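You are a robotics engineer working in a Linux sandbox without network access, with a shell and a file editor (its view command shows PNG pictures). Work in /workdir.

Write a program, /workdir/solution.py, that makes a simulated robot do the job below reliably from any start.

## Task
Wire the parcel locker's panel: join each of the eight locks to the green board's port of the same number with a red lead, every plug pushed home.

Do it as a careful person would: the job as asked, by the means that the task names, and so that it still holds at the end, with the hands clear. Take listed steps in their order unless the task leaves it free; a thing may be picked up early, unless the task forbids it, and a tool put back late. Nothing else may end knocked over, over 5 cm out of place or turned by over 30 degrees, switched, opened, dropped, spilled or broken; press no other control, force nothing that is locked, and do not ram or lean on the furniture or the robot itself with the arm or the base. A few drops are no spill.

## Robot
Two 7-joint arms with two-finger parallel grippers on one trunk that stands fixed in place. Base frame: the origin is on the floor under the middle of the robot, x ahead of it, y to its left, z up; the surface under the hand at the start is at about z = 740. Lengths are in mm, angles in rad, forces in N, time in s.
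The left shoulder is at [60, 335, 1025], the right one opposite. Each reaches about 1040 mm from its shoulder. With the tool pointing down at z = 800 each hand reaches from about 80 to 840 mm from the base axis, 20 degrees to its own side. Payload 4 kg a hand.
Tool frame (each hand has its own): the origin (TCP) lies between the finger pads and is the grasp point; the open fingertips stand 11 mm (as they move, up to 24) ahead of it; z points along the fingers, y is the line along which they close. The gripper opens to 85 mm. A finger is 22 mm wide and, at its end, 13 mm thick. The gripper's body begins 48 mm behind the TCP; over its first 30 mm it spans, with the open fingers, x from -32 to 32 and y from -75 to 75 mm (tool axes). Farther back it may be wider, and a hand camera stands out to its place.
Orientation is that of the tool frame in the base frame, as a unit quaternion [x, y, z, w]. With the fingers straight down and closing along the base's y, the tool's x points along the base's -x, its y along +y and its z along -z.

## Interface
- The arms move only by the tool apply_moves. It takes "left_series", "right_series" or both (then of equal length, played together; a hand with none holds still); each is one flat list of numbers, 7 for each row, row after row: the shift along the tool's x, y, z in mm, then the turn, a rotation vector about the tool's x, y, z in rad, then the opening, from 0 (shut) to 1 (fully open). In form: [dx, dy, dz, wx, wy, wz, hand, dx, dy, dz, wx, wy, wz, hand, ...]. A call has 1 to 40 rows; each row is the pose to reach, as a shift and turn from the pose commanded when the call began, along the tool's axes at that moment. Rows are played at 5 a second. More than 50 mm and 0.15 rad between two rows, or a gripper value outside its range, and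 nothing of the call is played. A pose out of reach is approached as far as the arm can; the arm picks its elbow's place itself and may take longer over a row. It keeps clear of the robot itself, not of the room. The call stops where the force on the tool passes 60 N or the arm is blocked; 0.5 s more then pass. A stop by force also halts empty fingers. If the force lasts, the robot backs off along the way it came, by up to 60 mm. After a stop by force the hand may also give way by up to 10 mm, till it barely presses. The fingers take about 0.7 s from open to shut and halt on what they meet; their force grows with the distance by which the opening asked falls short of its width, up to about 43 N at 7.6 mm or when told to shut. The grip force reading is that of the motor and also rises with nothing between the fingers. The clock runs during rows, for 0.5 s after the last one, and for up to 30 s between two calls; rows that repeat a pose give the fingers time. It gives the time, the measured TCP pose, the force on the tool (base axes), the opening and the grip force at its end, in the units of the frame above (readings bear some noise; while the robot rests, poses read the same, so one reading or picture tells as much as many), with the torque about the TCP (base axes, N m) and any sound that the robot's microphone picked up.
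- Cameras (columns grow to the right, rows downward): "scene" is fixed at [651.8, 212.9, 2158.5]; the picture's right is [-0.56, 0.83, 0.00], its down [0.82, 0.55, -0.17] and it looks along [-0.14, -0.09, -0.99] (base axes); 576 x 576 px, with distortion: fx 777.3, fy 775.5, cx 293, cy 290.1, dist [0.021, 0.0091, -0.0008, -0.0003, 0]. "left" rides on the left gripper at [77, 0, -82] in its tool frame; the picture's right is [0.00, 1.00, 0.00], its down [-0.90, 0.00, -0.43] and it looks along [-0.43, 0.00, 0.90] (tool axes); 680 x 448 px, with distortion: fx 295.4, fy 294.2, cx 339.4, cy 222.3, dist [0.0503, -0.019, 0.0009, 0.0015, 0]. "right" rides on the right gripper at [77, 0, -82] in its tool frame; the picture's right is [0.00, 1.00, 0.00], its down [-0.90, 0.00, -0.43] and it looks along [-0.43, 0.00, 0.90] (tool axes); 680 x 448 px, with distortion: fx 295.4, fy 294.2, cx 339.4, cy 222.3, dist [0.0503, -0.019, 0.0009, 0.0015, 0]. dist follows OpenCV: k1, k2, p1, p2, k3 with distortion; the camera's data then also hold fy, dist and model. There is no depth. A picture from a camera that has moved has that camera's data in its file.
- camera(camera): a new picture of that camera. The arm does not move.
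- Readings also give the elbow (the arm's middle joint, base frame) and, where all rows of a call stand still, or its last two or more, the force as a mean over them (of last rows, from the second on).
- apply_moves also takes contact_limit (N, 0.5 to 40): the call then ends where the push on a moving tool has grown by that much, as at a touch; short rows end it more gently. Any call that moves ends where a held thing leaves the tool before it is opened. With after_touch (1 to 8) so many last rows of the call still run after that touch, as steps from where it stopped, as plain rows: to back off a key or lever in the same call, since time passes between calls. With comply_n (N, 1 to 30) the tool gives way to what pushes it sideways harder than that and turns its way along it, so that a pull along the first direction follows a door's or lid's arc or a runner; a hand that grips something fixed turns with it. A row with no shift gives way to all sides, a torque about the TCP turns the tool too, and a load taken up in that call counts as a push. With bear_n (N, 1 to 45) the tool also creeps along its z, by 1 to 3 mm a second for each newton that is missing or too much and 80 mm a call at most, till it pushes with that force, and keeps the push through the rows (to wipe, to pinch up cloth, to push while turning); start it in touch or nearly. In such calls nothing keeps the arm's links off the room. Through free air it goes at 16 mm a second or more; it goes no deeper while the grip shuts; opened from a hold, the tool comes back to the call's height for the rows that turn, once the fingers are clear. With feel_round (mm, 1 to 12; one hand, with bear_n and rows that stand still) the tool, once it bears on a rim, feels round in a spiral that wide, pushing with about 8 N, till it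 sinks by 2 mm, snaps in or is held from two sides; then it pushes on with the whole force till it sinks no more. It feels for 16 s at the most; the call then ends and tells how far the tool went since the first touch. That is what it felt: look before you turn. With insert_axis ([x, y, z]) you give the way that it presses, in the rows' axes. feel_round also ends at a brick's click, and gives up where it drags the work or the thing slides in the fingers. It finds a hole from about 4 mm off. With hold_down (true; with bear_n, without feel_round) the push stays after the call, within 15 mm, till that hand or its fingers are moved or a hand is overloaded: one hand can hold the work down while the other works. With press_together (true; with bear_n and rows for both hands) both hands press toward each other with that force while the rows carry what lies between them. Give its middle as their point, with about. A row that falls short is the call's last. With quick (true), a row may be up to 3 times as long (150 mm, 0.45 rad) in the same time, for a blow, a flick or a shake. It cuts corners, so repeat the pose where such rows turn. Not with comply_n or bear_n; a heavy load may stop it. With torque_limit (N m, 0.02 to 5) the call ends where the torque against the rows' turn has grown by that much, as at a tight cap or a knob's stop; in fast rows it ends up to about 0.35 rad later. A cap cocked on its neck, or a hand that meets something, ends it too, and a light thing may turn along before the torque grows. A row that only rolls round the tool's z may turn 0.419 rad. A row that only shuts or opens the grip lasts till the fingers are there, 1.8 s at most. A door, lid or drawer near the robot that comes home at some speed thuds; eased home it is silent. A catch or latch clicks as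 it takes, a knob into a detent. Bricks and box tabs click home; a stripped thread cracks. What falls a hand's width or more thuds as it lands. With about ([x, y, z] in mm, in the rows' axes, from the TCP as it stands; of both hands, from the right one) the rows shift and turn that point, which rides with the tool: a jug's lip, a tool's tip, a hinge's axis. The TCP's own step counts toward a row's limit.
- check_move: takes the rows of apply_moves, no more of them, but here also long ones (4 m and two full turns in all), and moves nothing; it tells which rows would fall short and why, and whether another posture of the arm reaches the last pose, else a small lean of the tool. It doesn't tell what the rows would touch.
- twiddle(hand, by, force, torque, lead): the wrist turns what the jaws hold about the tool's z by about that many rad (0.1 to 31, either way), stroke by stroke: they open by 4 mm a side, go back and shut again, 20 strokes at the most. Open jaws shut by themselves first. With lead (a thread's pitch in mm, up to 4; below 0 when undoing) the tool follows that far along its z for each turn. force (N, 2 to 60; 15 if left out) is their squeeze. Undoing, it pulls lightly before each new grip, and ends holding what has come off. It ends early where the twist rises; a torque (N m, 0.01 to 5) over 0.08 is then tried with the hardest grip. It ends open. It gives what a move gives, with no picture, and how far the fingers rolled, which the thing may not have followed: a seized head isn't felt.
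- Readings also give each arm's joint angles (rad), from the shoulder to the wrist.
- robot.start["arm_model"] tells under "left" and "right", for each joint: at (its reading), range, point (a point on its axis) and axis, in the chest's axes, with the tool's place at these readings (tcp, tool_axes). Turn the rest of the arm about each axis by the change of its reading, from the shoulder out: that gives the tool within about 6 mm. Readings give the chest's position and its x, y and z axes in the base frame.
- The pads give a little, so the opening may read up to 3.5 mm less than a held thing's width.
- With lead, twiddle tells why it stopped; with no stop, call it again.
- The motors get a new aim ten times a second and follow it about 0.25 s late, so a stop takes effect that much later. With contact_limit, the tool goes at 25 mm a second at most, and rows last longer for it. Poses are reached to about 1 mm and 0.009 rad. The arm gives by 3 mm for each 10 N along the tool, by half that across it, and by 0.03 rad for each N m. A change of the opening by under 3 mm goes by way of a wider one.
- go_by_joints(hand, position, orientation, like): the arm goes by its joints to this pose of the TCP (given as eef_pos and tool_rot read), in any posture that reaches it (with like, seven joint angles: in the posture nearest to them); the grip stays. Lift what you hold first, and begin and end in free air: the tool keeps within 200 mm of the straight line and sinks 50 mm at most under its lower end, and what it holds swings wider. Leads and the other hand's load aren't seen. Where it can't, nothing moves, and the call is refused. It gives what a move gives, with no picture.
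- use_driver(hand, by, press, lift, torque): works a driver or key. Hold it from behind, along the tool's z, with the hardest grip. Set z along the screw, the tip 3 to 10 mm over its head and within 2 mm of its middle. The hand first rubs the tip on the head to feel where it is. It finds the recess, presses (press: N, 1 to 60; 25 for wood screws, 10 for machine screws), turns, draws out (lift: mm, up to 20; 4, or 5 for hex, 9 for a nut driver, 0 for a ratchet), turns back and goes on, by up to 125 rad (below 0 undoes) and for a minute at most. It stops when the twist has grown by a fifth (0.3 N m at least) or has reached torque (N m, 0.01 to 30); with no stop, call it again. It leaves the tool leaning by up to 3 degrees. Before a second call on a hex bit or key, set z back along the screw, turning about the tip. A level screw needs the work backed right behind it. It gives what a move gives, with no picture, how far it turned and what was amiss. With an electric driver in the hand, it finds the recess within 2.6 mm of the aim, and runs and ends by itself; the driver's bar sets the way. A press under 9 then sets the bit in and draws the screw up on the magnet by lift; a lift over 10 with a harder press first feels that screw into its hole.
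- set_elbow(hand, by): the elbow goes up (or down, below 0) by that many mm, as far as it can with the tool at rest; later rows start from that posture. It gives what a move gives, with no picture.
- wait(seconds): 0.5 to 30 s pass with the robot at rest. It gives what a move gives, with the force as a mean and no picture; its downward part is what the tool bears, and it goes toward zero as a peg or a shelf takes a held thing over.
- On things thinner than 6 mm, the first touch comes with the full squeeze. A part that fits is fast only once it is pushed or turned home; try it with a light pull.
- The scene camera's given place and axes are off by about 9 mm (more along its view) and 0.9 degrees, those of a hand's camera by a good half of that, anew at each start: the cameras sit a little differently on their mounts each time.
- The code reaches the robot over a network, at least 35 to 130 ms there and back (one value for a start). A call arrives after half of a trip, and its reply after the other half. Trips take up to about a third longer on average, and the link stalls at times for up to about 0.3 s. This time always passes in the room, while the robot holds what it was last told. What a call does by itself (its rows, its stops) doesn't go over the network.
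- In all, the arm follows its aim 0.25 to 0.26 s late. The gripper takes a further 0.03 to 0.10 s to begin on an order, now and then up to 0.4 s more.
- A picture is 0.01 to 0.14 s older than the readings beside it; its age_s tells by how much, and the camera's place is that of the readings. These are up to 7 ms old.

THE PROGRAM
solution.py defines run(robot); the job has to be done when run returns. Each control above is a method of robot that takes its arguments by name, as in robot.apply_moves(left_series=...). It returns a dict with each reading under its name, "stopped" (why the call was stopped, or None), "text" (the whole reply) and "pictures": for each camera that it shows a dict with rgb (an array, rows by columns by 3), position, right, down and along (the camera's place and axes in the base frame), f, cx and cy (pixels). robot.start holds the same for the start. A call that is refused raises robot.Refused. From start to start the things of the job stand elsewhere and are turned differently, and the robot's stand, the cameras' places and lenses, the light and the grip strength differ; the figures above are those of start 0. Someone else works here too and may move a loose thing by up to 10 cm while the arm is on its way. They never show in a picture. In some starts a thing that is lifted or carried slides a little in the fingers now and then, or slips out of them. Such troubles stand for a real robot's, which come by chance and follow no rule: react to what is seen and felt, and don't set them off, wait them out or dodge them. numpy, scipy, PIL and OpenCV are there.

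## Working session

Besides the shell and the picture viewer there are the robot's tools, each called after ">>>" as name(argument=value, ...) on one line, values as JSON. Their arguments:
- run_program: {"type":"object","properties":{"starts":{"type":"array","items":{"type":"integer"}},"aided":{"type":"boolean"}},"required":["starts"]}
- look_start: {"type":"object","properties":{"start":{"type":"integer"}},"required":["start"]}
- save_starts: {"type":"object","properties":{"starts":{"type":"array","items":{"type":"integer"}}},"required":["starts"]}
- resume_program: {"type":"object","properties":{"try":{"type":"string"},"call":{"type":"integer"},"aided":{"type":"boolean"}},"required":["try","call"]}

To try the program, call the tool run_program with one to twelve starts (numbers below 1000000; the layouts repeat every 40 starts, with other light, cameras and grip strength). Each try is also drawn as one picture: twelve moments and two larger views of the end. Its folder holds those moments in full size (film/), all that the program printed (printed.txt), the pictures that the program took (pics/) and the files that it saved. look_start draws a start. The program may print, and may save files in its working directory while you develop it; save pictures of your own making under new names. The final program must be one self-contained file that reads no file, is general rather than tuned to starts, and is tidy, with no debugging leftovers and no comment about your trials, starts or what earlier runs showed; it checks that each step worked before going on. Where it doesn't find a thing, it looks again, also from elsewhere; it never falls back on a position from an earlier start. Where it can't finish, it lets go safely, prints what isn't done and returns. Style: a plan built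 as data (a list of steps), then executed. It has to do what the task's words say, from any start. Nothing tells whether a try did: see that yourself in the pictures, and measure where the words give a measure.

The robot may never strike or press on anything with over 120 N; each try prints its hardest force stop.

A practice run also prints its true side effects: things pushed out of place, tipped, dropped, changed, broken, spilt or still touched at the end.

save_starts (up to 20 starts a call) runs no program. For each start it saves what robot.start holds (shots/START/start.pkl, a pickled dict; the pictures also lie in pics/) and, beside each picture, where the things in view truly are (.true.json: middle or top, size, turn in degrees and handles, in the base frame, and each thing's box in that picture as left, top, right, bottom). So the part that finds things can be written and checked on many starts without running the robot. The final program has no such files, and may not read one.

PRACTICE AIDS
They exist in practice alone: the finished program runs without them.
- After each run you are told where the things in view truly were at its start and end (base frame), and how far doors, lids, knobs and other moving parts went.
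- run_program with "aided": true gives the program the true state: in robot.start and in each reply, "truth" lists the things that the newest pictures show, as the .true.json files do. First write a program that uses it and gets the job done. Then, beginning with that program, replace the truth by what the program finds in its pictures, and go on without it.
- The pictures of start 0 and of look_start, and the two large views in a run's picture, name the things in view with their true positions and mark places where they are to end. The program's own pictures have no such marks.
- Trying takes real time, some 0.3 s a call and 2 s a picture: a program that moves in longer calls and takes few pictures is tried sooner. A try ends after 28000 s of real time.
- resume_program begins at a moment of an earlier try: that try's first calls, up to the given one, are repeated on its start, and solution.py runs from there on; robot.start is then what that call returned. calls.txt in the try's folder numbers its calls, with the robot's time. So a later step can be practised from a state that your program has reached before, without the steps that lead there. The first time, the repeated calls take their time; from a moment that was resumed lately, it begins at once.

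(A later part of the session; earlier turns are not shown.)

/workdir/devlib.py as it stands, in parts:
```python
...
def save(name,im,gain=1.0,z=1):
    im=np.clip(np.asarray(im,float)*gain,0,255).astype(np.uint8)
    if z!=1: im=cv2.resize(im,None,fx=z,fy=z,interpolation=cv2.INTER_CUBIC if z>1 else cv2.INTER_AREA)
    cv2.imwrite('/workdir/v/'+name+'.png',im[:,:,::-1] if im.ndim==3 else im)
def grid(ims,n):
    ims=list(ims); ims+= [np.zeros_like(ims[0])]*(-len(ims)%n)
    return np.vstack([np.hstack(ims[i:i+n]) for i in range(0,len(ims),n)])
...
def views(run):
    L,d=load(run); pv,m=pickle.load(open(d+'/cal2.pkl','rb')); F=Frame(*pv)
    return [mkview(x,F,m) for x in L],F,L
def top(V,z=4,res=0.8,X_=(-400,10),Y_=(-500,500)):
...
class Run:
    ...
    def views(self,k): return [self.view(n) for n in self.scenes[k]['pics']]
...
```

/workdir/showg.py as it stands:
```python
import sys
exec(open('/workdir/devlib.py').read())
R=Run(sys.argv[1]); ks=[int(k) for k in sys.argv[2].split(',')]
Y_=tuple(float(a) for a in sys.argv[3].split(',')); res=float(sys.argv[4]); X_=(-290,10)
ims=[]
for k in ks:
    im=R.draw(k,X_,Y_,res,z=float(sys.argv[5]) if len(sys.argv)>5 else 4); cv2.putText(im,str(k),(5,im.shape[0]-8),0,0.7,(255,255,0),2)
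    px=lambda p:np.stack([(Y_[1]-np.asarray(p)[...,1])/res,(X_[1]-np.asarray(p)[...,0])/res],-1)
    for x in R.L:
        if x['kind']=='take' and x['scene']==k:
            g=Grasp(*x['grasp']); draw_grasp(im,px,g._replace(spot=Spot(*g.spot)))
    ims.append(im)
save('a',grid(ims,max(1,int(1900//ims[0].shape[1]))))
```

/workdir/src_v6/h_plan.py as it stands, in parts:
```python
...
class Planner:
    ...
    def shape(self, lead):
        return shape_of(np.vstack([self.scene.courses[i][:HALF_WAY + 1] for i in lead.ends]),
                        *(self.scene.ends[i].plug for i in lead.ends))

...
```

>>> run_program(starts=[126,144,138,134,120,127,148,142,139,136,141,140])

```text
start 126: the program ran to its end; ended at 1099 s after 705 calls; force stops 0; side effects: none; picture: runs/022_start126/film.png
truly, at the start (base frame, mm): lock lead middle [456.0, 306.0, 743.0]; barrel plug middle [553.0, 373.0, 746.0], turned -67.0 degrees; barrel plug middle [571.0, 330.0, 746.0], turned -67.0 degrees; lock lead middle [556.0, 286.0, 744.0]; barrel plug middle [674.0, 290.0, 746.0], turned -99.0 degrees; barrel plug middle [666.0, 244.0, 746.0], turned -100.0 degrees; lock lead middle [453.0, 137.0, 743.0]; barrel plug middle [562.0, 182.0, 746.0], turned -79.0 degrees; barrel plug middle [571.0, 136.0, 746.0], turned -79.0 degrees; lock lead middle [574.0, 81.0, 743.0]; barrel plug middle [685.0, 119.0, 746.0], turned -83.0 degrees; barrel plug middle [691.0, 73.0, 746.0], turned -83.0 degrees; lock lead middle [512.0, -82.0, 744.0]; barrel plug middle [606.0, -12.0, 746.0], turned -65.0 degrees; barrel plug middle [626.0, -54.0, 746.0], turned -64.0 degrees; lock lead middle [473.0, -118.0, 744.0]
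truly, at the end (base frame, mm): lock lead middle [620.0, 269.0, 762.0]; barrel plug middle [717.0, 391.0, 776.0], turned -90.0 degrees; barrel plug middle [717.0, 149.0, 776.0], turned -90.0 degrees; lock lead middle [615.0, 224.0, 759.0]; barrel plug middle [717.0, 329.0, 776.0], turned -90.0 degrees; barrel plug middle [717.0, 115.0, 776.0], turned -90.0 degrees; lock lead middle [611.0, 177.0, 758.0]; barrel plug middle [717.0, 267.0, 776.0], turned -90.0 degrees; barrel plug middle [717.0, 81.0, 776.0], turned -90.0 degrees; lock lead middle [608.0, 125.0, 758.0]; barrel plug middle [717.0, 205.0, 776.0], turned -90.0 degrees; barrel plug middle [717.0, 47.0, 776.0], turned -90.0 degrees; lock lead middle [649.0, -86.0, 764.0]; barrel plug middle [717.0, 13.0, 776.0], turned -90.0 degrees; barrel plug middle [717.0, -145.0, 776.0], turned -90.0 degrees; lock lead middle [619.0, -137.0, 760.0]
All eight locks are wired.

start 144: the program ran to its end; ended at 1003 s after 688 calls; force stops 0; side effects: none; picture: runs/022_start144/film.png
truly, at the start (base frame, mm): lock lead middle [394.0, 341.0, 743.0]; barrel plug middle [509.0, 316.0, 746.0], turned -114.0 degrees; barrel plug middle [490.0, 273.0, 746.0], turned -114.0 degrees; lock lead middle [523.0, 233.0, 743.0]; barrel plug middle [634.0, 278.0, 746.0], turned -83.0 degrees; barrel plug middle [639.0, 231.0, 746.0], turned -83.0 degrees; lock lead middle [449.0, 66.0, 744.0]; barrel plug middle [541.0, 146.0, 747.0], turned -56.0 degrees; barrel plug middle [554.0, 103.0, 749.0], turned -56.0 degrees; lock lead middle [516.0, 83.0, 744.0]; barrel plug middle [631.0, 54.0, 746.0], turned -117.0 degrees; barrel plug middle [609.0, 13.0, 746.0], turned -115.0 degrees; lock lead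 middle [446.0, -49.0, 743.0]; barrel plug middle [563.0, -58.0, 746.0], turned -106.0 degrees; barrel plug middle [550.0, -103.0, 746.0], turned -106.0 degrees; lock lead middle [427.0, -207.0, 743.0]
truly, at the end (base frame, mm): lock lead middle [567.0, 156.0, 759.0]; barrel plug middle [667.0, 279.0, 776.0], turned -89.0 degrees; barrel plug middle [667.0, 65.0, 776.0], turned -90.0 degrees; lock lead middle [577.0, 201.0, 762.0]; barrel plug middle [667.0, 341.0, 776.0], turned -89.0 degrees; barrel plug middle [666.0, 100.0, 776.0], turned -91.0 degrees; lock lead middle [573.0, 124.0, 761.0]; barrel plug middle [666.0, 217.0, 775.0], turned -89.0 degrees; barrel plug middle [667.0, 32.0, 776.0], turned -92.0 degrees; lock lead middle [576.0, 85.0, 760.0]; barrel plug middle [666.0, 154.0, 776.0], turned -86.0 degrees; barrel plug middle [667.0, -2.0, 776.0], turned -91.0 degrees; lock lead middle [558.0, -115.0, 757.0]; barrel plug middle [667.0, -37.0, 776.0], turned -90.0 degrees; barrel plug middle [667.0, -195.0, 776.0], turned -90.0 degrees; lock lead middle [561.0, -162.0, 758.0]
All eight locks are wired.

start 138: the program ran to its end; ended at 1218 s after 828 calls; force stops 0; side effects: none; picture: runs/022_start138/film.png
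truly, at the start (base frame, mm): lock lead middle [312.0, 381.0, 743.0]; barrel plug middle [427.0, 357.0, 746.0], turned -114.0 degrees; barrel plug middle [408.0, 314.0, 746.0], turned -114.0 degrees; lock lead middle [385.0, 185.0, 743.0]; barrel plug middle [478.0, 258.0, 746.0], turned -66.0 degrees; barrel plug middle [499.0, 215.0, 746.0], turned -63.0 degrees; lock lead middle [362.0, 164.0, 746.0]; barrel plug middle [485.0, 151.0, 747.0], turned -103.0 degrees; barrel plug middle [459.0, 109.0, 746.0], turned -102.0 degrees; lock lead middle [357.0, 0.0, 744.0]; barrel plug middle [462.0, 51.0, 746.0], turned -72.0 degrees; barrel plug middle [466.0, 30.0, 747.0], turned -66.0 degrees; lock lead middle [379.0, -38.0, 744.0]; barrel plug middle [500.0, -50.0, 746.0], turned -103.0 degrees; barrel plug middle [480.0, -87.0, 746.0], turned -103.0 degrees; lock lead middle [424.0, -149.0, 743.0]
truly, at the end (base frame, mm): lock lead middle [516.0, 129.0, 779.0]; barrel plug middle [567.0, 279.0, 776.0], turned -90.0 degrees; barrel plug middle [567.0, 65.0, 776.0], turned -91.0 degrees; lock lead middle [520.0, 178.0, 780.0]; barrel plug middle [566.0, 340.0, 775.0], turned -82.0 degrees; barrel plug middle [567.0, 99.0, 775.0], turned -90.0 degrees; lock lead middle [507.0, 97.0, 777.0]; barrel plug middle [566.0, 34.0, 777.0], turned 82.0 degrees; barrel plug middle [567.0, 217.0, 775.0], turned 90.0 degrees; lock lead middle [472.0, 60.0, 764.0]; barrel plug middle [566.0, 155.0, 776.0], turned -90.0 degrees; barrel plug middle [567.0, -3.0, 776.0], turned -90.0 degrees; lock lead middle [458.0, -110.0, 758.0]; barrel plug middle [567.0, -37.0, 776.0], turned -90.0 degrees; barrel plug middle [567.0, -195.0, 776.0], turned -90.0 degrees; lock lead middle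 [467.0, -204.0, 759.0]
All eight locks are wired.

start 134: the program ran to its end; ended at 946 s after 607 calls; force stops 0; side effects: none; picture: runs/022_start134/film.png
truly, at the start (base frame, mm): lock lead middle [341.0, 384.0, 743.0]; barrel plug middle [458.0, 381.0, 746.0], turned -103.0 degrees; barrel plug middle [448.0, 335.0, 746.0], turned -103.0 degrees; lock lead middle [469.0, 297.0, 743.0]; barrel plug middle [574.0, 353.0, 746.0], turned -79.0 degrees; barrel plug middle [584.0, 306.0, 746.0], turned -78.0 degrees; lock lead middle [461.0, 156.0, 743.0]; barrel plug middle [575.0, 187.0, 746.0], turned -86.0 degrees; barrel plug middle [578.0, 141.0, 746.0], turned -86.0 degrees; lock lead middle [468.0, 73.0, 745.0]; barrel plug middle [584.0, 82.0, 746.0], turned -87.0 degrees; barrel plug middle [578.0, 39.0, 746.0], turned -107.0 degrees; lock lead middle [400.0, 98.0, 745.0]; barrel plug middle [506.0, 72.0, 749.0], turned -120.0 degrees; barrel plug middle [509.0, 48.0, 747.0], turned -100.0 degrees; lock lead middle [460.0, 35.0, 745.0]
truly, at the end (base frame, mm): lock lead middle [520.0, 270.0, 761.0]; barrel plug middle [617.0, 391.0, 776.0], turned -89.0 degrees; barrel plug middle [617.0, 149.0, 776.0], turned -90.0 degrees; lock lead middle [515.0, 219.0, 760.0]; barrel plug middle [617.0, 329.0, 776.0], turned -90.0 degrees; barrel plug middle [617.0, 115.0, 776.0], turned -90.0 degrees; lock lead middle [511.0, 176.0, 756.0]; barrel plug middle [617.0, 267.0, 775.0], turned -90.0 degrees; barrel plug middle [617.0, 81.0, 776.0], turned -90.0 degrees; lock lead middle [511.0, 109.0, 758.0]; barrel plug middle [617.0, 205.0, 776.0], turned -89.0 degrees; barrel plug middle [617.0, 47.0, 776.0], turned -90.0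 degrees; lock lead middle [516.0, -38.0, 761.0]; barrel plug middle [617.0, 13.0, 776.0], turned -90.0 degrees; barrel plug middle [616.0, -145.0, 775.0], turned -92.0 degrees; lock lead middle [511.0, -110.0, 759.0]
All eight locks are wired.

start 120: the program ran to its end; ended at 891 s after 609 calls; force stops 0; side effects: none; picture: runs/022_start120/film.png
truly, at the start (base frame, mm): lock lead middle [304.0, 359.0, 743.0]; barrel plug middle [418.0, 386.0, 746.0], turned -88.0 degrees; barrel plug middle [420.0, 339.0, 746.0], turned -88.0 degrees; lock lead middle [416.0, 275.0, 743.0]; barrel plug middle [518.0, 335.0, 746.0], turned -71.0 degrees; barrel plug middle [533.0, 290.0, 746.0], turned -71.0 degrees; lock lead middle [329.0, 166.0, 744.0]; barrel plug middle [441.0, 204.0, 746.0], turned -82.0 degrees; barrel plug middle [445.0, 156.0, 747.0], turned -85.0 degrees; lock lead middle [386.0, 121.0, 743.0]; barrel plug middle [502.0, 105.0, 746.0], turned -109.0 degrees; barrel plug middle [487.0, 61.0, 746.0], turned -109.0 degrees; lock lead middle [390.0, 31.0, 743.0]; barrel plug middle [501.0, -6.0, 746.0], turned -120.0 degrees; barrel plug middle [478.0, -46.0, 746.0], turned -120.0 degrees; lock lead middle [343.0, -133.0, 744.0]
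truly, at the end (base frame, mm): lock lead middle [470.0, 270.0, 760.0]; barrel plug middle [567.0, 391.0, 776.0], turned -90.0 degrees; barrel plug middle [567.0, 149.0, 776.0], turned -90.0 degrees; lock lead middle [465.0, 221.0, 759.0]; barrel plug middle [567.0, 329.0, 776.0], turned -89.0 degrees; barrel plug middle [567.0, 115.0, 776.0], turned -90.0 degrees; lock lead middle [461.0, 174.0, 757.0]; barrel plug middle [567.0, 267.0, 776.0], turned -90.0 degrees; barrel plug middle [567.0, 81.0, 776.0], turned -90.0 degrees; lock lead middle [458.0, 128.0, 758.0]; barrel plug middle [567.0, 205.0, 776.0], turned -89.0 degrees; barrel plug middle [567.0, 47.0, 776.0], turned -90.0 degrees; lock lead middle [458.0, -66.0, 760.0]; barrel plug middle [567.0, 13.0, 776.0], turned -90.0 degrees; barrel plug middle [567.0, -145.0, 776.0], turned -91.0 degrees; lock lead middle [473.0, -125.0, 758.0]
All eight locks are wired.

start 127: the program ran to its end; ended at 1276 s after 871 calls; force stops 0; side effects: none; picture: runs/022_start127/film.png
truly, at the start (base frame, mm): lock lead middle [473.0, 315.0, 743.0]; barrel plug middle [587.0, 343.0, 746.0], turned -88.0 degrees; barrel plug middle [589.0, 296.0, 746.0], turned -88.0 degrees; lock lead middle [467.0, 214.0, 743.0]; barrel plug middle [578.0, 253.0, 746.0], turned -82.0 degrees; barrel plug middle [584.0, 207.0, 746.0], turned -82.0 degrees; lock lead middle [462.0, 112.0, 744.0]; barrel plug middle [572.0, 161.0, 746.0], turned -72.0 degrees; barrel plug middle [576.0, 115.0, 746.0], turned -86.0 degrees; lock lead middle [477.0, 85.0, 747.0]; barrel plug middle [590.0, 51.0, 746.0], turned 76.0 degrees; barrel plug middle [552.0, 7.0, 747.0], turned 37.0 degrees; lock lead middle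 [389.0, -60.0, 743.0]; barrel plug middle [502.0, -29.0, 746.0], turned -87.0 degrees; barrel plug middle [505.0, -76.0, 746.0], turned -87.0 degrees; lock lead middle [461.0, -165.0, 743.0]
truly, at the end (base frame, mm): lock lead middle [519.0, 212.0, 761.0]; barrel plug middle [616.0, 340.0, 776.0], turned -87.0 degrees; barrel plug middle [617.0, 99.0, 776.0], turned -90.0 degrees; lock lead middle [518.0, 175.0, 756.0]; barrel plug middle [617.0, 279.0, 776.0], turned -89.0 degrees; barrel plug middle [616.0, 65.0, 776.0], turned -89.0 degrees; lock lead middle [524.0, 135.0, 756.0]; barrel plug middle [616.0, 216.0, 776.0], turned -87.0 degrees; barrel plug middle [617.0, 31.0, 775.0], turned -89.0 degrees; lock lead middle [530.0, 96.0, 767.0]; barrel plug middle [616.0, -3.0, 775.0], turned 90.0 degrees; barrel plug middle [617.0, 155.0, 776.0], turned 91.0 degrees; lock lead middle [508.0, -118.0, 760.0]; barrel plug middle [617.0, -37.0, 776.0], turned -90.0 degrees; barrel plug middle [617.0, -195.0, 776.0], turned -90.0 degrees; lock lead middle [511.0, -163.0, 758.0]
All eight locks are wired.

start 148: the program ran to its end; ended at 939 s after 609 calls; force stops 0; side effects: none; picture: runs/022_start148/film.png
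truly, at the start (base frame, mm): lock lead middle [369.0, 301.0, 742.0]; barrel plug middle [484.0, 328.0, 746.0], turned -88.0 degrees; barrel plug middle [485.0, 282.0, 746.0], turned -88.0 degrees; lock lead middle [412.0, 220.0, 743.0]; barrel plug middle [530.0, 217.0, 746.0], turned -103.0 degrees; barrel plug middle [519.0, 171.0, 746.0], turned -103.0 degrees; lock lead middle [505.0, 88.0, 743.0]; barrel plug middle [603.0, 132.0, 746.0], turned -61.0 degrees; barrel plug middle [627.0, 91.0, 746.0], turned -61.0 degrees; lock lead middle [447.0, 32.0, 744.0]; barrel plug middle [564.0, 62.0, 746.0], turned -85.0 degrees; barrel plug middle [559.0, 15.0, 746.0], turned -86.0 degrees; lock lead middle [417.0, -27.0, 744.0]; barrel plug middle [533.0, -30.0, 746.0], turned -102.0 degrees; barrel plug middle [526.0, -76.0, 746.0], turned -104.0 degrees; lock lead middle [426.0, -101.0, 743.0]
truly, at the end (base frame, mm): lock lead middle [570.0, 219.0, 762.0]; barrel plug middle [667.0, 341.0, 776.0], turned -89.0 degrees; barrel plug middle [667.0, 99.0, 776.0], turned -90.0 degrees; lock lead middle [565.0, 173.0, 759.0]; barrel plug middle [667.0, 279.0, 776.0], turned -90.0 degrees; barrel plug middle [667.0, 65.0, 776.0], turned -90.0 degrees; lock lead middle [563.0, 139.0, 759.0]; barrel plug middle [667.0, 217.0, 776.0], turned -90.0 degrees; barrel plug middle [666.0, 32.0, 776.0], turned -92.0 degrees; lock lead middle [561.0, 58.0, 757.0]; barrel plug middle [667.0, 155.0, 776.0], turned -89.0 degrees; barrel plug middle [667.0, -3.0, 776.0], turned -90.0 degrees; lock lead middle [566.0, -88.0, 760.0]; barrel plug middle [667.0, -37.0, 776.0], turned -90.0 degrees; barrel plug middle [667.0, -195.0, 776.0], turned -91.0 degrees; lock lead middle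 [561.0, -164.0, 758.0]
All eight locks are wired.

start 142: the program ran to its end; ended at 832 s after 556 calls; force stops 0; side effects: none; picture: runs/022_start142/film.png
truly, at the start (base frame, mm): lock lead middle [558.0, 229.0, 743.0]; barrel plug middle [664.0, 280.0, 746.0], turned -76.0 degrees; barrel plug middle [676.0, 235.0, 746.0], turned -76.0 degrees; lock lead middle [449.0, 39.0, 743.0]; barrel plug middle [562.0, 69.0, 746.0], turned -87.0 degrees; barrel plug middle [565.0, 22.0, 746.0], turned -87.0 degrees; lock lead middle [564.0, 41.0, 744.0]; barrel plug middle [686.0, 42.0, 746.0], turned -124.0 degrees; barrel plug middle [660.0, 3.0, 746.0], turned -124.0 degrees; lock lead middle [550.0, -90.0, 743.0]; barrel plug middle [660.0, -47.0, 746.0], turned -81.0 degrees; barrel plug middle [668.0, -94.0, 746.0], turned -80.0 degrees; lock lead middle [501.0, -209.0, 744.0]; barrel plug middle [601.0, -151.0, 746.0], turned -75.0 degrees; barrel plug middle [621.0, -202.0, 747.0], turned -75.0 degrees; lock lead middle [516.0, -234.0, 744.0]
truly, at the end (base frame, mm): lock lead middle [620.0, 119.0, 760.0]; barrel plug middle [717.0, 241.0, 776.0], turned -89.0 degrees; barrel plug middle [717.0, -1.0, 776.0], turned -90.0 degrees; lock lead middle [611.0, 20.0, 760.0]; barrel plug middle [717.0, 117.0, 776.0], turned -90.0 degrees; barrel plug middle [717.0, -69.0, 776.0], turned -90.0 degrees; lock lead middle [618.0, 60.0, 758.0]; barrel plug middle [717.0, 179.0, 776.0], turned -90.0 degrees; barrel plug middle [717.0, -35.0, 776.0], turned -90.0 degrees; lock lead middle [608.0, -24.0, 758.0]; barrel plug middle [717.0, 55.0, 776.0], turned -89.0 degrees; barrel plug middle [717.0, -103.0, 776.0], turned -90.0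 degrees; lock lead middle [608.0, -215.0, 758.0]; barrel plug middle [717.0, -137.0, 776.0], turned -90.0 degrees; barrel plug middle [717.0, -295.0, 776.0], turned -90.0 degrees; lock lead middle [611.0, -263.0, 759.0]
All eight locks are wired.

start 139: the program ran to its end; ended at 1023 s after 680 calls; force stops 0; side effects: none; picture: runs/022_start139/film.png
truly, at the start (base frame, mm): lock lead middle [450.0, 283.0, 743.0]; barrel plug middle [563.0, 317.0, 746.0], turned -85.0 degrees; barrel plug middle [567.0, 270.0, 746.0], turned -85.0 degrees; lock lead middle [563.0, 391.0, 743.0]; barrel plug middle [673.0, 350.0, 746.0], turned -122.0 degrees; barrel plug middle [648.0, 310.0, 746.0], turned -122.0 degrees; lock lead middle [499.0, 206.0, 743.0]; barrel plug middle [616.0, 204.0, 746.0], turned -103.0 degrees; barrel plug middle [606.0, 158.0, 746.0], turned -103.0 degrees; lock lead middle [469.0, 68.0, 743.0]; barrel plug middle [582.0, 100.0, 746.0], turned -86.0 degrees; barrel plug middle [585.0, 54.0, 746.0], turned -86.0 degrees; lock lead middle [570.0, -80.0, 743.0]; barrel plug middle [662.0, -6.0, 746.0], turned -67.0 degrees; barrel plug middle [683.0, -49.0, 746.0], turned -62.0 degrees; lock lead middle [551.0, -91.0, 745.0]
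truly, at the end (base frame, mm): lock lead middle [620.0, 263.0, 764.0]; barrel plug middle [717.0, 391.0, 776.0], turned -90.0 degrees; barrel plug middle [717.0, 149.0, 776.0], turned -90.0 degrees; lock lead middle [617.0, 233.0, 760.0]; barrel plug middle [716.0, 329.0, 775.0], turned -90.0 degrees; barrel plug middle [717.0, 115.0, 776.0], turned -90.0 degrees; lock lead middle [611.0, 172.0, 757.0]; barrel plug middle [717.0, 267.0, 776.0], turned -90.0 degrees; barrel plug middle [717.0, 81.0, 776.0], turned -90.0 degrees; lock lead middle [608.0, 126.0, 758.0]; barrel plug middle [717.0, 205.0, 776.0], turned -90.0 degrees; barrel plug middle [717.0, 47.0, 776.0], turned -90.0 degrees; lock lead middle [608.0, -66.0, 757.0]; barrel plug middle [717.0, 13.0, 776.0], turned -90.0 degrees; barrel plug middle [716.0, -145.0, 775.0], turned -91.0 degrees; lock lead middle [616.0, -171.0, 756.0]
All eight locks are wired.

start 136: the program ran to its end; ended at 949 s after 633 calls; force stops 0; side effects: none; picture: runs/022_start136/film.png
truly, at the start (base frame, mm): lock lead middle [473.0, 371.0, 743.0]; barrel plug middle [583.0, 425.0, 746.0], turned -71.0 degrees; barrel plug middle [586.0, 374.0, 746.0], turned -76.0 degrees; lock lead middle [455.0, 289.0, 743.0]; barrel plug middle [560.0, 340.0, 746.0], turned -75.0 degrees; barrel plug middle [573.0, 296.0, 746.0], turned -80.0 degrees; lock lead middle [558.0, 178.0, 745.0]; barrel plug middle [656.0, 240.0, 746.0], turned -73.0 degrees; barrel plug middle [677.0, 197.0, 746.0], turned -67.0 degrees; lock lead middle [520.0, 153.0, 743.0]; barrel plug middle [634.0, 158.0, 746.0], turned -97.0 degrees; barrel plug middle [632.0, 110.0, 746.0], turned -97.0 degrees; lock lead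 middle [539.0, -15.0, 745.0]; barrel plug middle [628.0, 64.0, 747.0], turned -60.0 degrees; barrel plug middle [650.0, 21.0, 747.0], turned -64.0 degrees; lock lead middle [551.0, -15.0, 744.0]
truly, at the end (base frame, mm): lock lead middle [620.0, 320.0, 759.0]; barrel plug middle [716.0, 441.0, 776.0], turned -90.0 degrees; barrel plug middle [717.0, 199.0, 776.0], turned -90.0 degrees; lock lead middle [615.0, 273.0, 758.0]; barrel plug middle [717.0, 379.0, 776.0], turned -90.0 degrees; barrel plug middle [717.0, 165.0, 776.0], turned -91.0 degrees; lock lead middle [611.0, 225.0, 757.0]; barrel plug middle [717.0, 317.0, 776.0], turned -90.0 degrees; barrel plug middle [717.0, 132.0, 776.0], turned -91.0 degrees; lock lead middle [608.0, 175.0, 760.0]; barrel plug middle [717.0, 255.0, 776.0], turned -90.0 degrees; barrel plug middle [717.0, 97.0, 776.0], turned -90.0 degrees; lock lead middle [612.0, -36.0, 758.0]; barrel plug middle [717.0, 63.0, 776.0], turned -90.0 degrees; barrel plug middle [717.0, -95.0, 776.0], turned -89.0 degrees; lock lead middle [612.0, -57.0, 759.0]
All eight locks are wired.

start 141: the program ran to its end; ended at 1421 s after 952 calls; force stops 0; side effects: none; picture: runs/022_start141/film.png
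truly, at the start (base frame, mm): lock lead middle [318.0, 250.0, 743.0]; barrel plug middle [431.0, 277.0, 746.0], turned -87.0 degrees; barrel plug middle [435.0, 230.0, 747.0], turned -88.0 degrees; lock lead middle [400.0, 227.0, 744.0]; barrel plug middle [503.0, 268.0, 746.0], turned -84.0 degrees; barrel plug middle [523.0, 224.0, 746.0], turned -84.0 degrees; lock lead middle [474.0, 200.0, 744.0]; barrel plug middle [589.0, 175.0, 746.0], turned -114.0 degrees; barrel plug middle [570.0, 133.0, 746.0], turned -115.0 degrees; lock lead middle [467.0, 15.0, 743.0]; barrel plug middle [582.0, 42.0, 746.0], turned -88.0 degrees; barrel plug middle [583.0, -5.0, 746.0], turned -88.0 degrees; lock lead middle [389.0, -92.0, 743.0]; barrel plug middle [499.0, -50.0, 746.0], turned -81.0 degrees; barrel plug middle [506.0, -96.0, 746.0], turned -81.0 degrees; lock lead middle [394.0, -190.0, 745.0]
truly, at the end (base frame, mm): lock lead middle [511.0, 90.0, 759.0]; barrel plug middle [617.0, 155.0, 776.0], turned -91.0 degrees; barrel plug middle [616.0, -2.0, 775.0], turned -92.0 degrees; lock lead middle [559.0, 197.0, 777.0]; barrel plug middle [616.0, 340.0, 776.0], turned -87.0 degrees; barrel plug middle [616.0, 100.0, 777.0], turned 92.0 degrees; lock lead middle [536.0, 159.0, 762.0]; barrel plug middle [617.0, 279.0, 776.0], turned -90.0 degrees; barrel plug middle [616.0, 66.0, 776.0], turned -94.0 degrees; lock lead middle [513.0, 111.0, 762.0]; barrel plug middle [616.0, 216.0, 776.0], turned -88.0 degrees; barrel plug middle [617.0, 31.0, 776.0], turned -90.0 degrees; lock lead middle [508.0, -113.0, 758.0]; barrel plug middle [617.0, -37.0, 776.0], turned -90.0 degrees; barrel plug middle [617.0, -195.0, 776.0], turned -91.0 degrees; lock lead middle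 [511.0, -161.0, 758.0]
All eight locks are wired.

start 140: the program ran to its end; ended at 900 s after 607 calls; force stops 0; side effects: none; picture: runs/022_start140/film.png
truly, at the start (base frame, mm): lock lead middle [477.0, 235.0, 744.0]; barrel plug middle [568.0, 306.0, 746.0], turned -64.0 degrees; barrel plug middle [591.0, 267.0, 746.0], turned -67.0 degrees; lock lead middle [493.0, 200.0, 745.0]; barrel plug middle [609.0, 192.0, 746.0], turned -103.0 degrees; barrel plug middle [601.0, 151.0, 746.0], turned -106.0 degrees; lock lead middle [552.0, 166.0, 743.0]; barrel plug middle [673.0, 149.0, 746.0], turned -109.0 degrees; barrel plug middle [648.0, 108.0, 746.0], turned -105.0 degrees; lock lead middle [535.0, -42.0, 745.0]; barrel plug middle [639.0, 14.0, 746.0], turned -67.0 degrees; barrel plug middle [648.0, -22.0, 746.0], turned -71.0 degrees; lock lead middle [475.0, -108.0, 744.0]; barrel plug middle [586.0, -79.0, 747.0], turned -89.0 degrees; barrel plug middle [593.0, -122.0, 746.0], turned -86.0 degrees; lock lead middle [548.0, -183.0, 743.0]
truly, at the end (base frame, mm): lock lead middle [621.0, 169.0, 761.0]; barrel plug middle [717.0, 291.0, 776.0], turned -90.0 degrees; barrel plug middle [717.0, 49.0, 776.0], turned -90.0 degrees; lock lead middle [615.0, 127.0, 759.0]; barrel plug middle [717.0, 229.0, 776.0], turned -90.0 degrees; barrel plug middle [717.0, 15.0, 776.0], turned -90.0 degrees; lock lead middle [611.0, 74.0, 759.0]; barrel plug middle [717.0, 167.0, 776.0], turned -90.0 degrees; barrel plug middle [717.0, -19.0, 776.0], turned -90.0 degrees; lock lead middle [609.0, 18.0, 757.0]; barrel plug middle [717.0, 105.0, 776.0], turned -89.0 degrees; barrel plug middle [716.0, -53.0, 776.0], turned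 -89.0 degrees; lock lead middle [608.0, -167.0, 760.0]; barrel plug middle [717.0, -87.0, 777.0], turned -90.0 degrees; barrel plug middle [717.0, -245.0, 776.0], turned -90.0 degrees; lock lead middle [611.0, -212.0, 758.0]
All eight locks are wired.
```

```bash
cd /workdir; python3 odd.py '022_start*' | cut -c1-150; cat > t49.py <<'E'
from devlib import *
ims=[]
for d in sorted(glob.glob('runs/'+sys.argv[1]),key=lambda d:int(d.split('start')[-1])):
    R=Run(d.split('/')[1]); im,px=top(R.views(len(R.scenes)-1)[:8],18,0.88,(-215,25),(-410,410)); cv2.putText(im,d[9:],(5,im.shape[0]-8),0,0.7,(255,255,0),2); ims.append(im); del R
save('a',grid(ims,2))
E
python3 t49.py '022_start*'
```

```text
== 022_start120 20 scenes  END real 1989 All eight locks are wired.
  S13 cable(-86,38,3|-32) r0.7 l
  S14 cable(-125,-71,6|-37) r0.0 r
  S17 (-118,-108,7|56) r13.1 r>P6
  S18 P7-L7:60/60 (-14,51,36|0) r0.0 l PRESSport3
== 022_start126 24 scenes  END real 2327 All eight locks are wired.
  S12 cable(-179,244,2|-35) r0.0 l
  S13 cable(-140,-118,6|19) r13.4 r
  S15 cable(-187,265,5|-18) r0.0 l
  S17 cable(-150,-58,5|71) r0.0 r
  S18 cable(-203,-119,1|112) r0.1 r
  S19 cable(-208,-139,6|107) r12.4 r
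  S22 P5-L5:60/60 (-14,-299,36|0) r0.0 r PRESSlock7
== 022_start127 30 scenes  END real 2723 All eight locks are wired.
  S10 cable(-72,59,6|-37) r0.2 l
  S15 cable(-60,32,8|-50) r10.0 l !the fingers did not get just what they went 
  S16 cable(-65,87,8|-62) r6.9 l !the fingers did not get just what they went 
  S17 cable(-47,172,5|-57) r6.0 l
  S18 cable(-59,70,9|-68) r10.6 l !the fingers did not get just what they went 
  S19 P4-15:49/60 P3-L3:47/60 cable(-64,115,8|-42) r19.4 l !the fingers did not get just what they went 
  S20 cable(-74,174,2|-53) r0.8 l
  S21 cable(-62,52,8|-53) r4.3 l !the fingers did not get just what they went 
  S22 cable(-88,161,3|-58) r0.4 l
  S23 cable(-89,95,4|-52) r14.3 l
  S26 P4-L4:60/60 (-14,119,36|0) r0.0 l PRESSport1
  S27 P4-L4:60/60 (-14,51,36|0) r0.0 l PRESSport3
   ...
== 022_start134 20 scenes  END real 1989 All eight locks are wired.
  S14 cable(-97,-81,4|-34) r0.4 r
  S17 (-14,237,36|0) r0.0 l PRESSlock3
  S18 (-14,-175,36|0) r0.0 r PRESSlock5
== 022_start136 21 scenes  END real 2134 All eight locks are wired.
  S11 (-82,-163,7|-28) r2.5 r !another cable lies over the plug
  S15 cable(-210,123,2|-11) r0.0 l
  S16 cable(-223,133,2|-19) r0.0 l
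  S18 cable(-220,98,6|73) r0.0 l
== 022_start138 29 scenes  END real 2656 All eight locks are wired.
  S11 cable(-173,-10,2|-63) r0.0 r
  S14 L3-15:60/57 (-78,174,7|-31) r5.1 l !the fingers did not get just what they went 
  S17 L3-15:56/60 cable(-66,199,8|-10) r0.9 l
  S18 L3-15:60/60 cable(-170,175,47|49) r0.0 l
  S19 L3-15:52/60 cable(-124,175,47|65) r0.0 l
  S20 cable(-107,141,30|98) r0.0 l
  S21 L3-15:60/60 cable(-164,240,4|-73) r12.3 l
  S22 (-148,236,7|113) r13.1 l>P3
  S23 n=15 FD{l,1} P4-L4:60/60 P3-L3:60/60 P2-L2:60/60 (-14,119,36|0) r0.0 l PRESSport1
  S24 n=15 P4-L4:60/60 P3-L3:60/60 P2-L2:60/60
  S25 P4-L4:60/60 P3-L3:60/60 P2-L2:60/60 P1-15:60/60 (-73,264,11|79) r10.3 l>L1
  S26 P4-L4:60/60 P3-L3:60/60 P2-L2:60/60 P1-L1:60/60 (-14,299,36|0) r0.0 l PRESSlock2
   ...
== 022_start139 23 scenes  END real 2150 All eight locks are wired.
  S15 cable(-152,211,5|52) r13.1 l !the fingers did not get just what they went 
  S16 cable(-212,120,4|71) r1.2 l
  S17 cable(-198,44,9|96) r0.0 l
  S18 cable(-180,29,8|99) r0.0 l
  S19 cable(-162,78,12|102) r9.0 l
  S21 (-14,-299,36|0) r0.0 r PRESSlock7
== 022_start140 20 scenes  END real 1972 All eight locks are wired.
  S14 cable(-182,-2,2|55) r0.0 r
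  S16 cable(-195,228,2|-47) r0.0 l
  S18 (-14,85,36|0) r0.0 l PRESSport2
== 022_start141 34 scenes  END real 3102 All eight locks are wired.
  S12 cable(-128,248,6|56) r2.7 l
  S13 cable(-91,-172,2|-28) r1.8 r
  S17 L1-15:60/60 (-83,288,6|75) r14.0 l !a finger landed on something
  S18 L1-15:60/60 (-64,282,8|62) r7.8 l !a finger landed on something
  S19 L1-15:60/60 P2-L2:53/60 cable(-88,238,9|31) r1.0 l
  S20 L1-15:60/60 (-77,286,6|52) r16.3 l !a finger landed on something
  S21 L1-15:60/60 cable(-111,242,7|25) r0.0 l
  S22 L1-15:60/60 cable(-134,227,6|26) r12.0 l !the fingers did not get just what they went 
  S23 L1-15:60/60 cable(-149,223,5|27) r12.0 l
  S24 L1-15:60/60 (-83,285,7|51) r22.2 l !a finger landed on something
  S25 L1-15:60/60 cable(-105,248,6|35) r12.4 l
  S26 L1-15:60/60 cable(-167,192,15|150) r0.5 l
   ...
== 022_start142 18 scenes  END real 1893 All eight locks are wired.
  S11 cable(-237,159,2|16) r0.0 l
  S14 (-150,195,6|65) r9.0 l>L3
== 022_start144 23 scenes  END real 2248 All eight locks are wired.
  S15 P4-L4:60/60 cable(-122,162,28|72) r1.5 l
  S16 P4-L4:60/60 cable(-117,134,42|77) r0.1 l
  S17 cable(-63,193,9|28) r0.2 l
  S18 (-55,227,7|31) r4.5 l !another cable lies over the plug
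  S19 (-51,214,7|28) r7.0 l !another cable lies over the plug
  S20 (-45,211,7|16) r14.9 l>P3
  S21 (-14,237,36|0) r0.0 l PRESSlock3
== 022_start148 20 scenes  END real 1912 All eight locks are wired.
  S9 cable(-94,118,5|-31) r0.0 l
  S16 (-116,-102,7|-49) r1.3 r !another cable lies over the plug
  S17 cable(-178,-89,5|-68) r0.0 r
```

View /workdir/v/a.png

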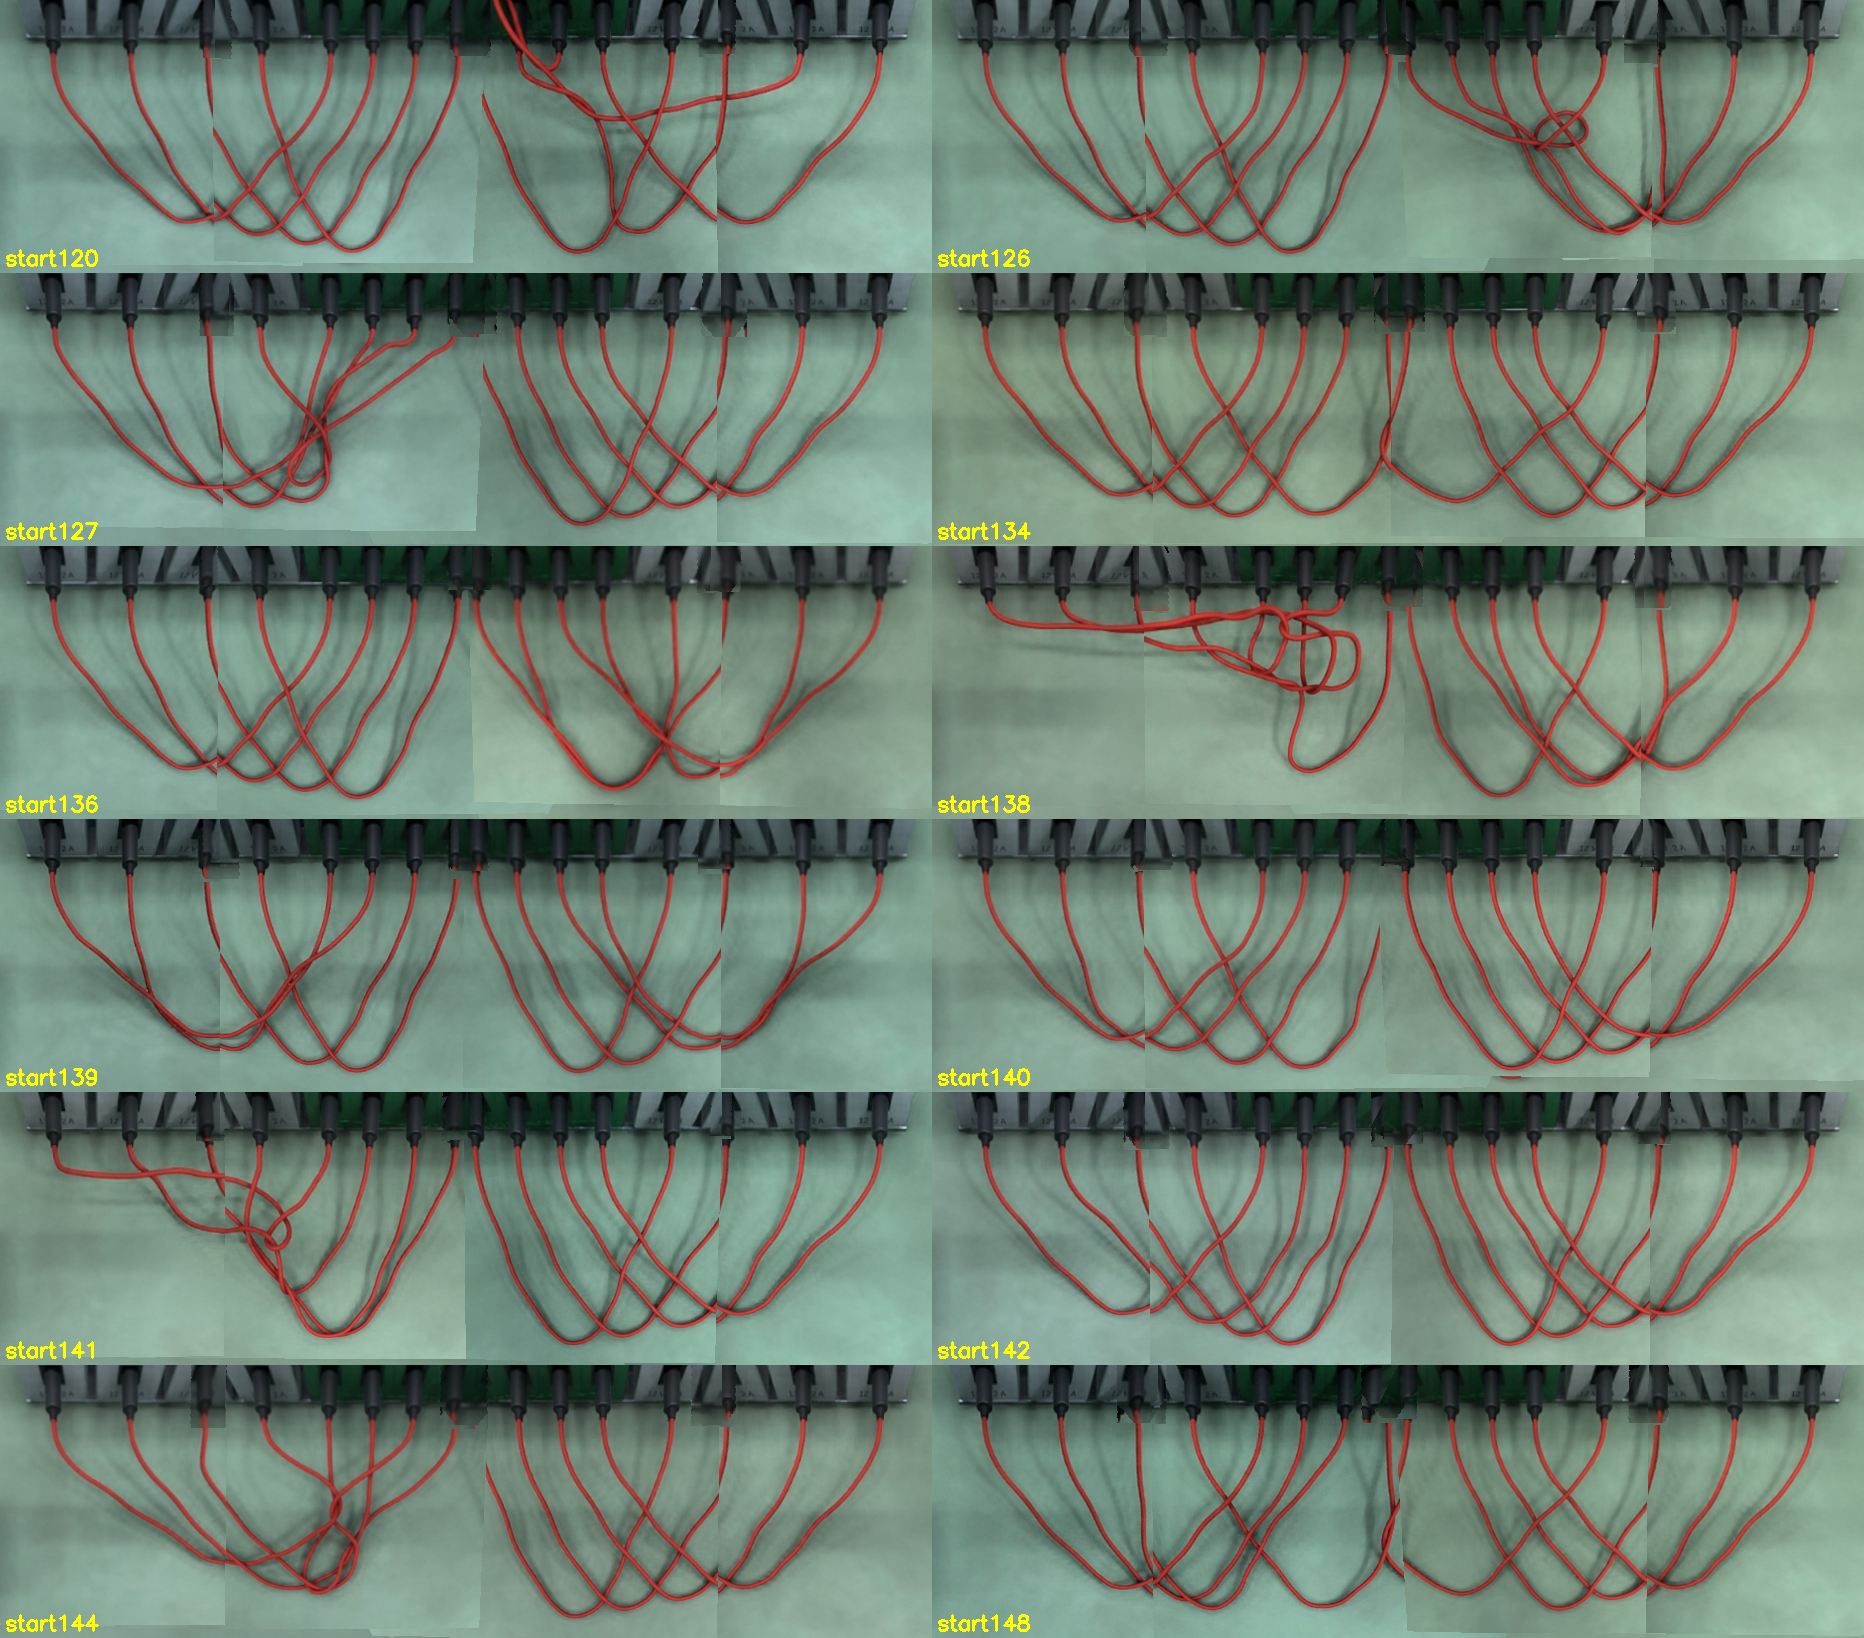

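```bash
cd /workdir && python3 showg.py 022_start138 0,1,2,3,4,5,6,7,8,9,10,11,12,13,14,15,17,18,19,20 -80,400 1.02; grep -E "^(TAKE|INSERT|DRAW|SCENE)" runs/022_start138/dev.txt | awk '/^SCENE/{printf "\nS%s ",$2} /^TAKE/{printf "%s ",$3} /^INSERT/{printf "%s%s",$2,$3} /^DRAW/{printf "draw"}' | head -24 | tr '\n' ';'
```

```text
;S0 14 ('port',5);S1 5 ('port',6);S2 2 ('lock',6);S3 4 ('lock',7);S4 13 ('lock',5);S5 14 ('port',7);S6 8 ('port',8);S7 14 ('lock',8);S8 8 ('lock',4);S9 9 ('port',1);S10 10 ('lock',1);S11 15 draw;S12 15 ('lock',3);S13 12 ('port',4);S14 15 ;S15 14 ('port',2);S16 14 ('lock',2);S17 15 draw;S18 15 draw;S19 15 draw;S20 15 draw;S21 15 draw;S22 15 ('port',3);
```

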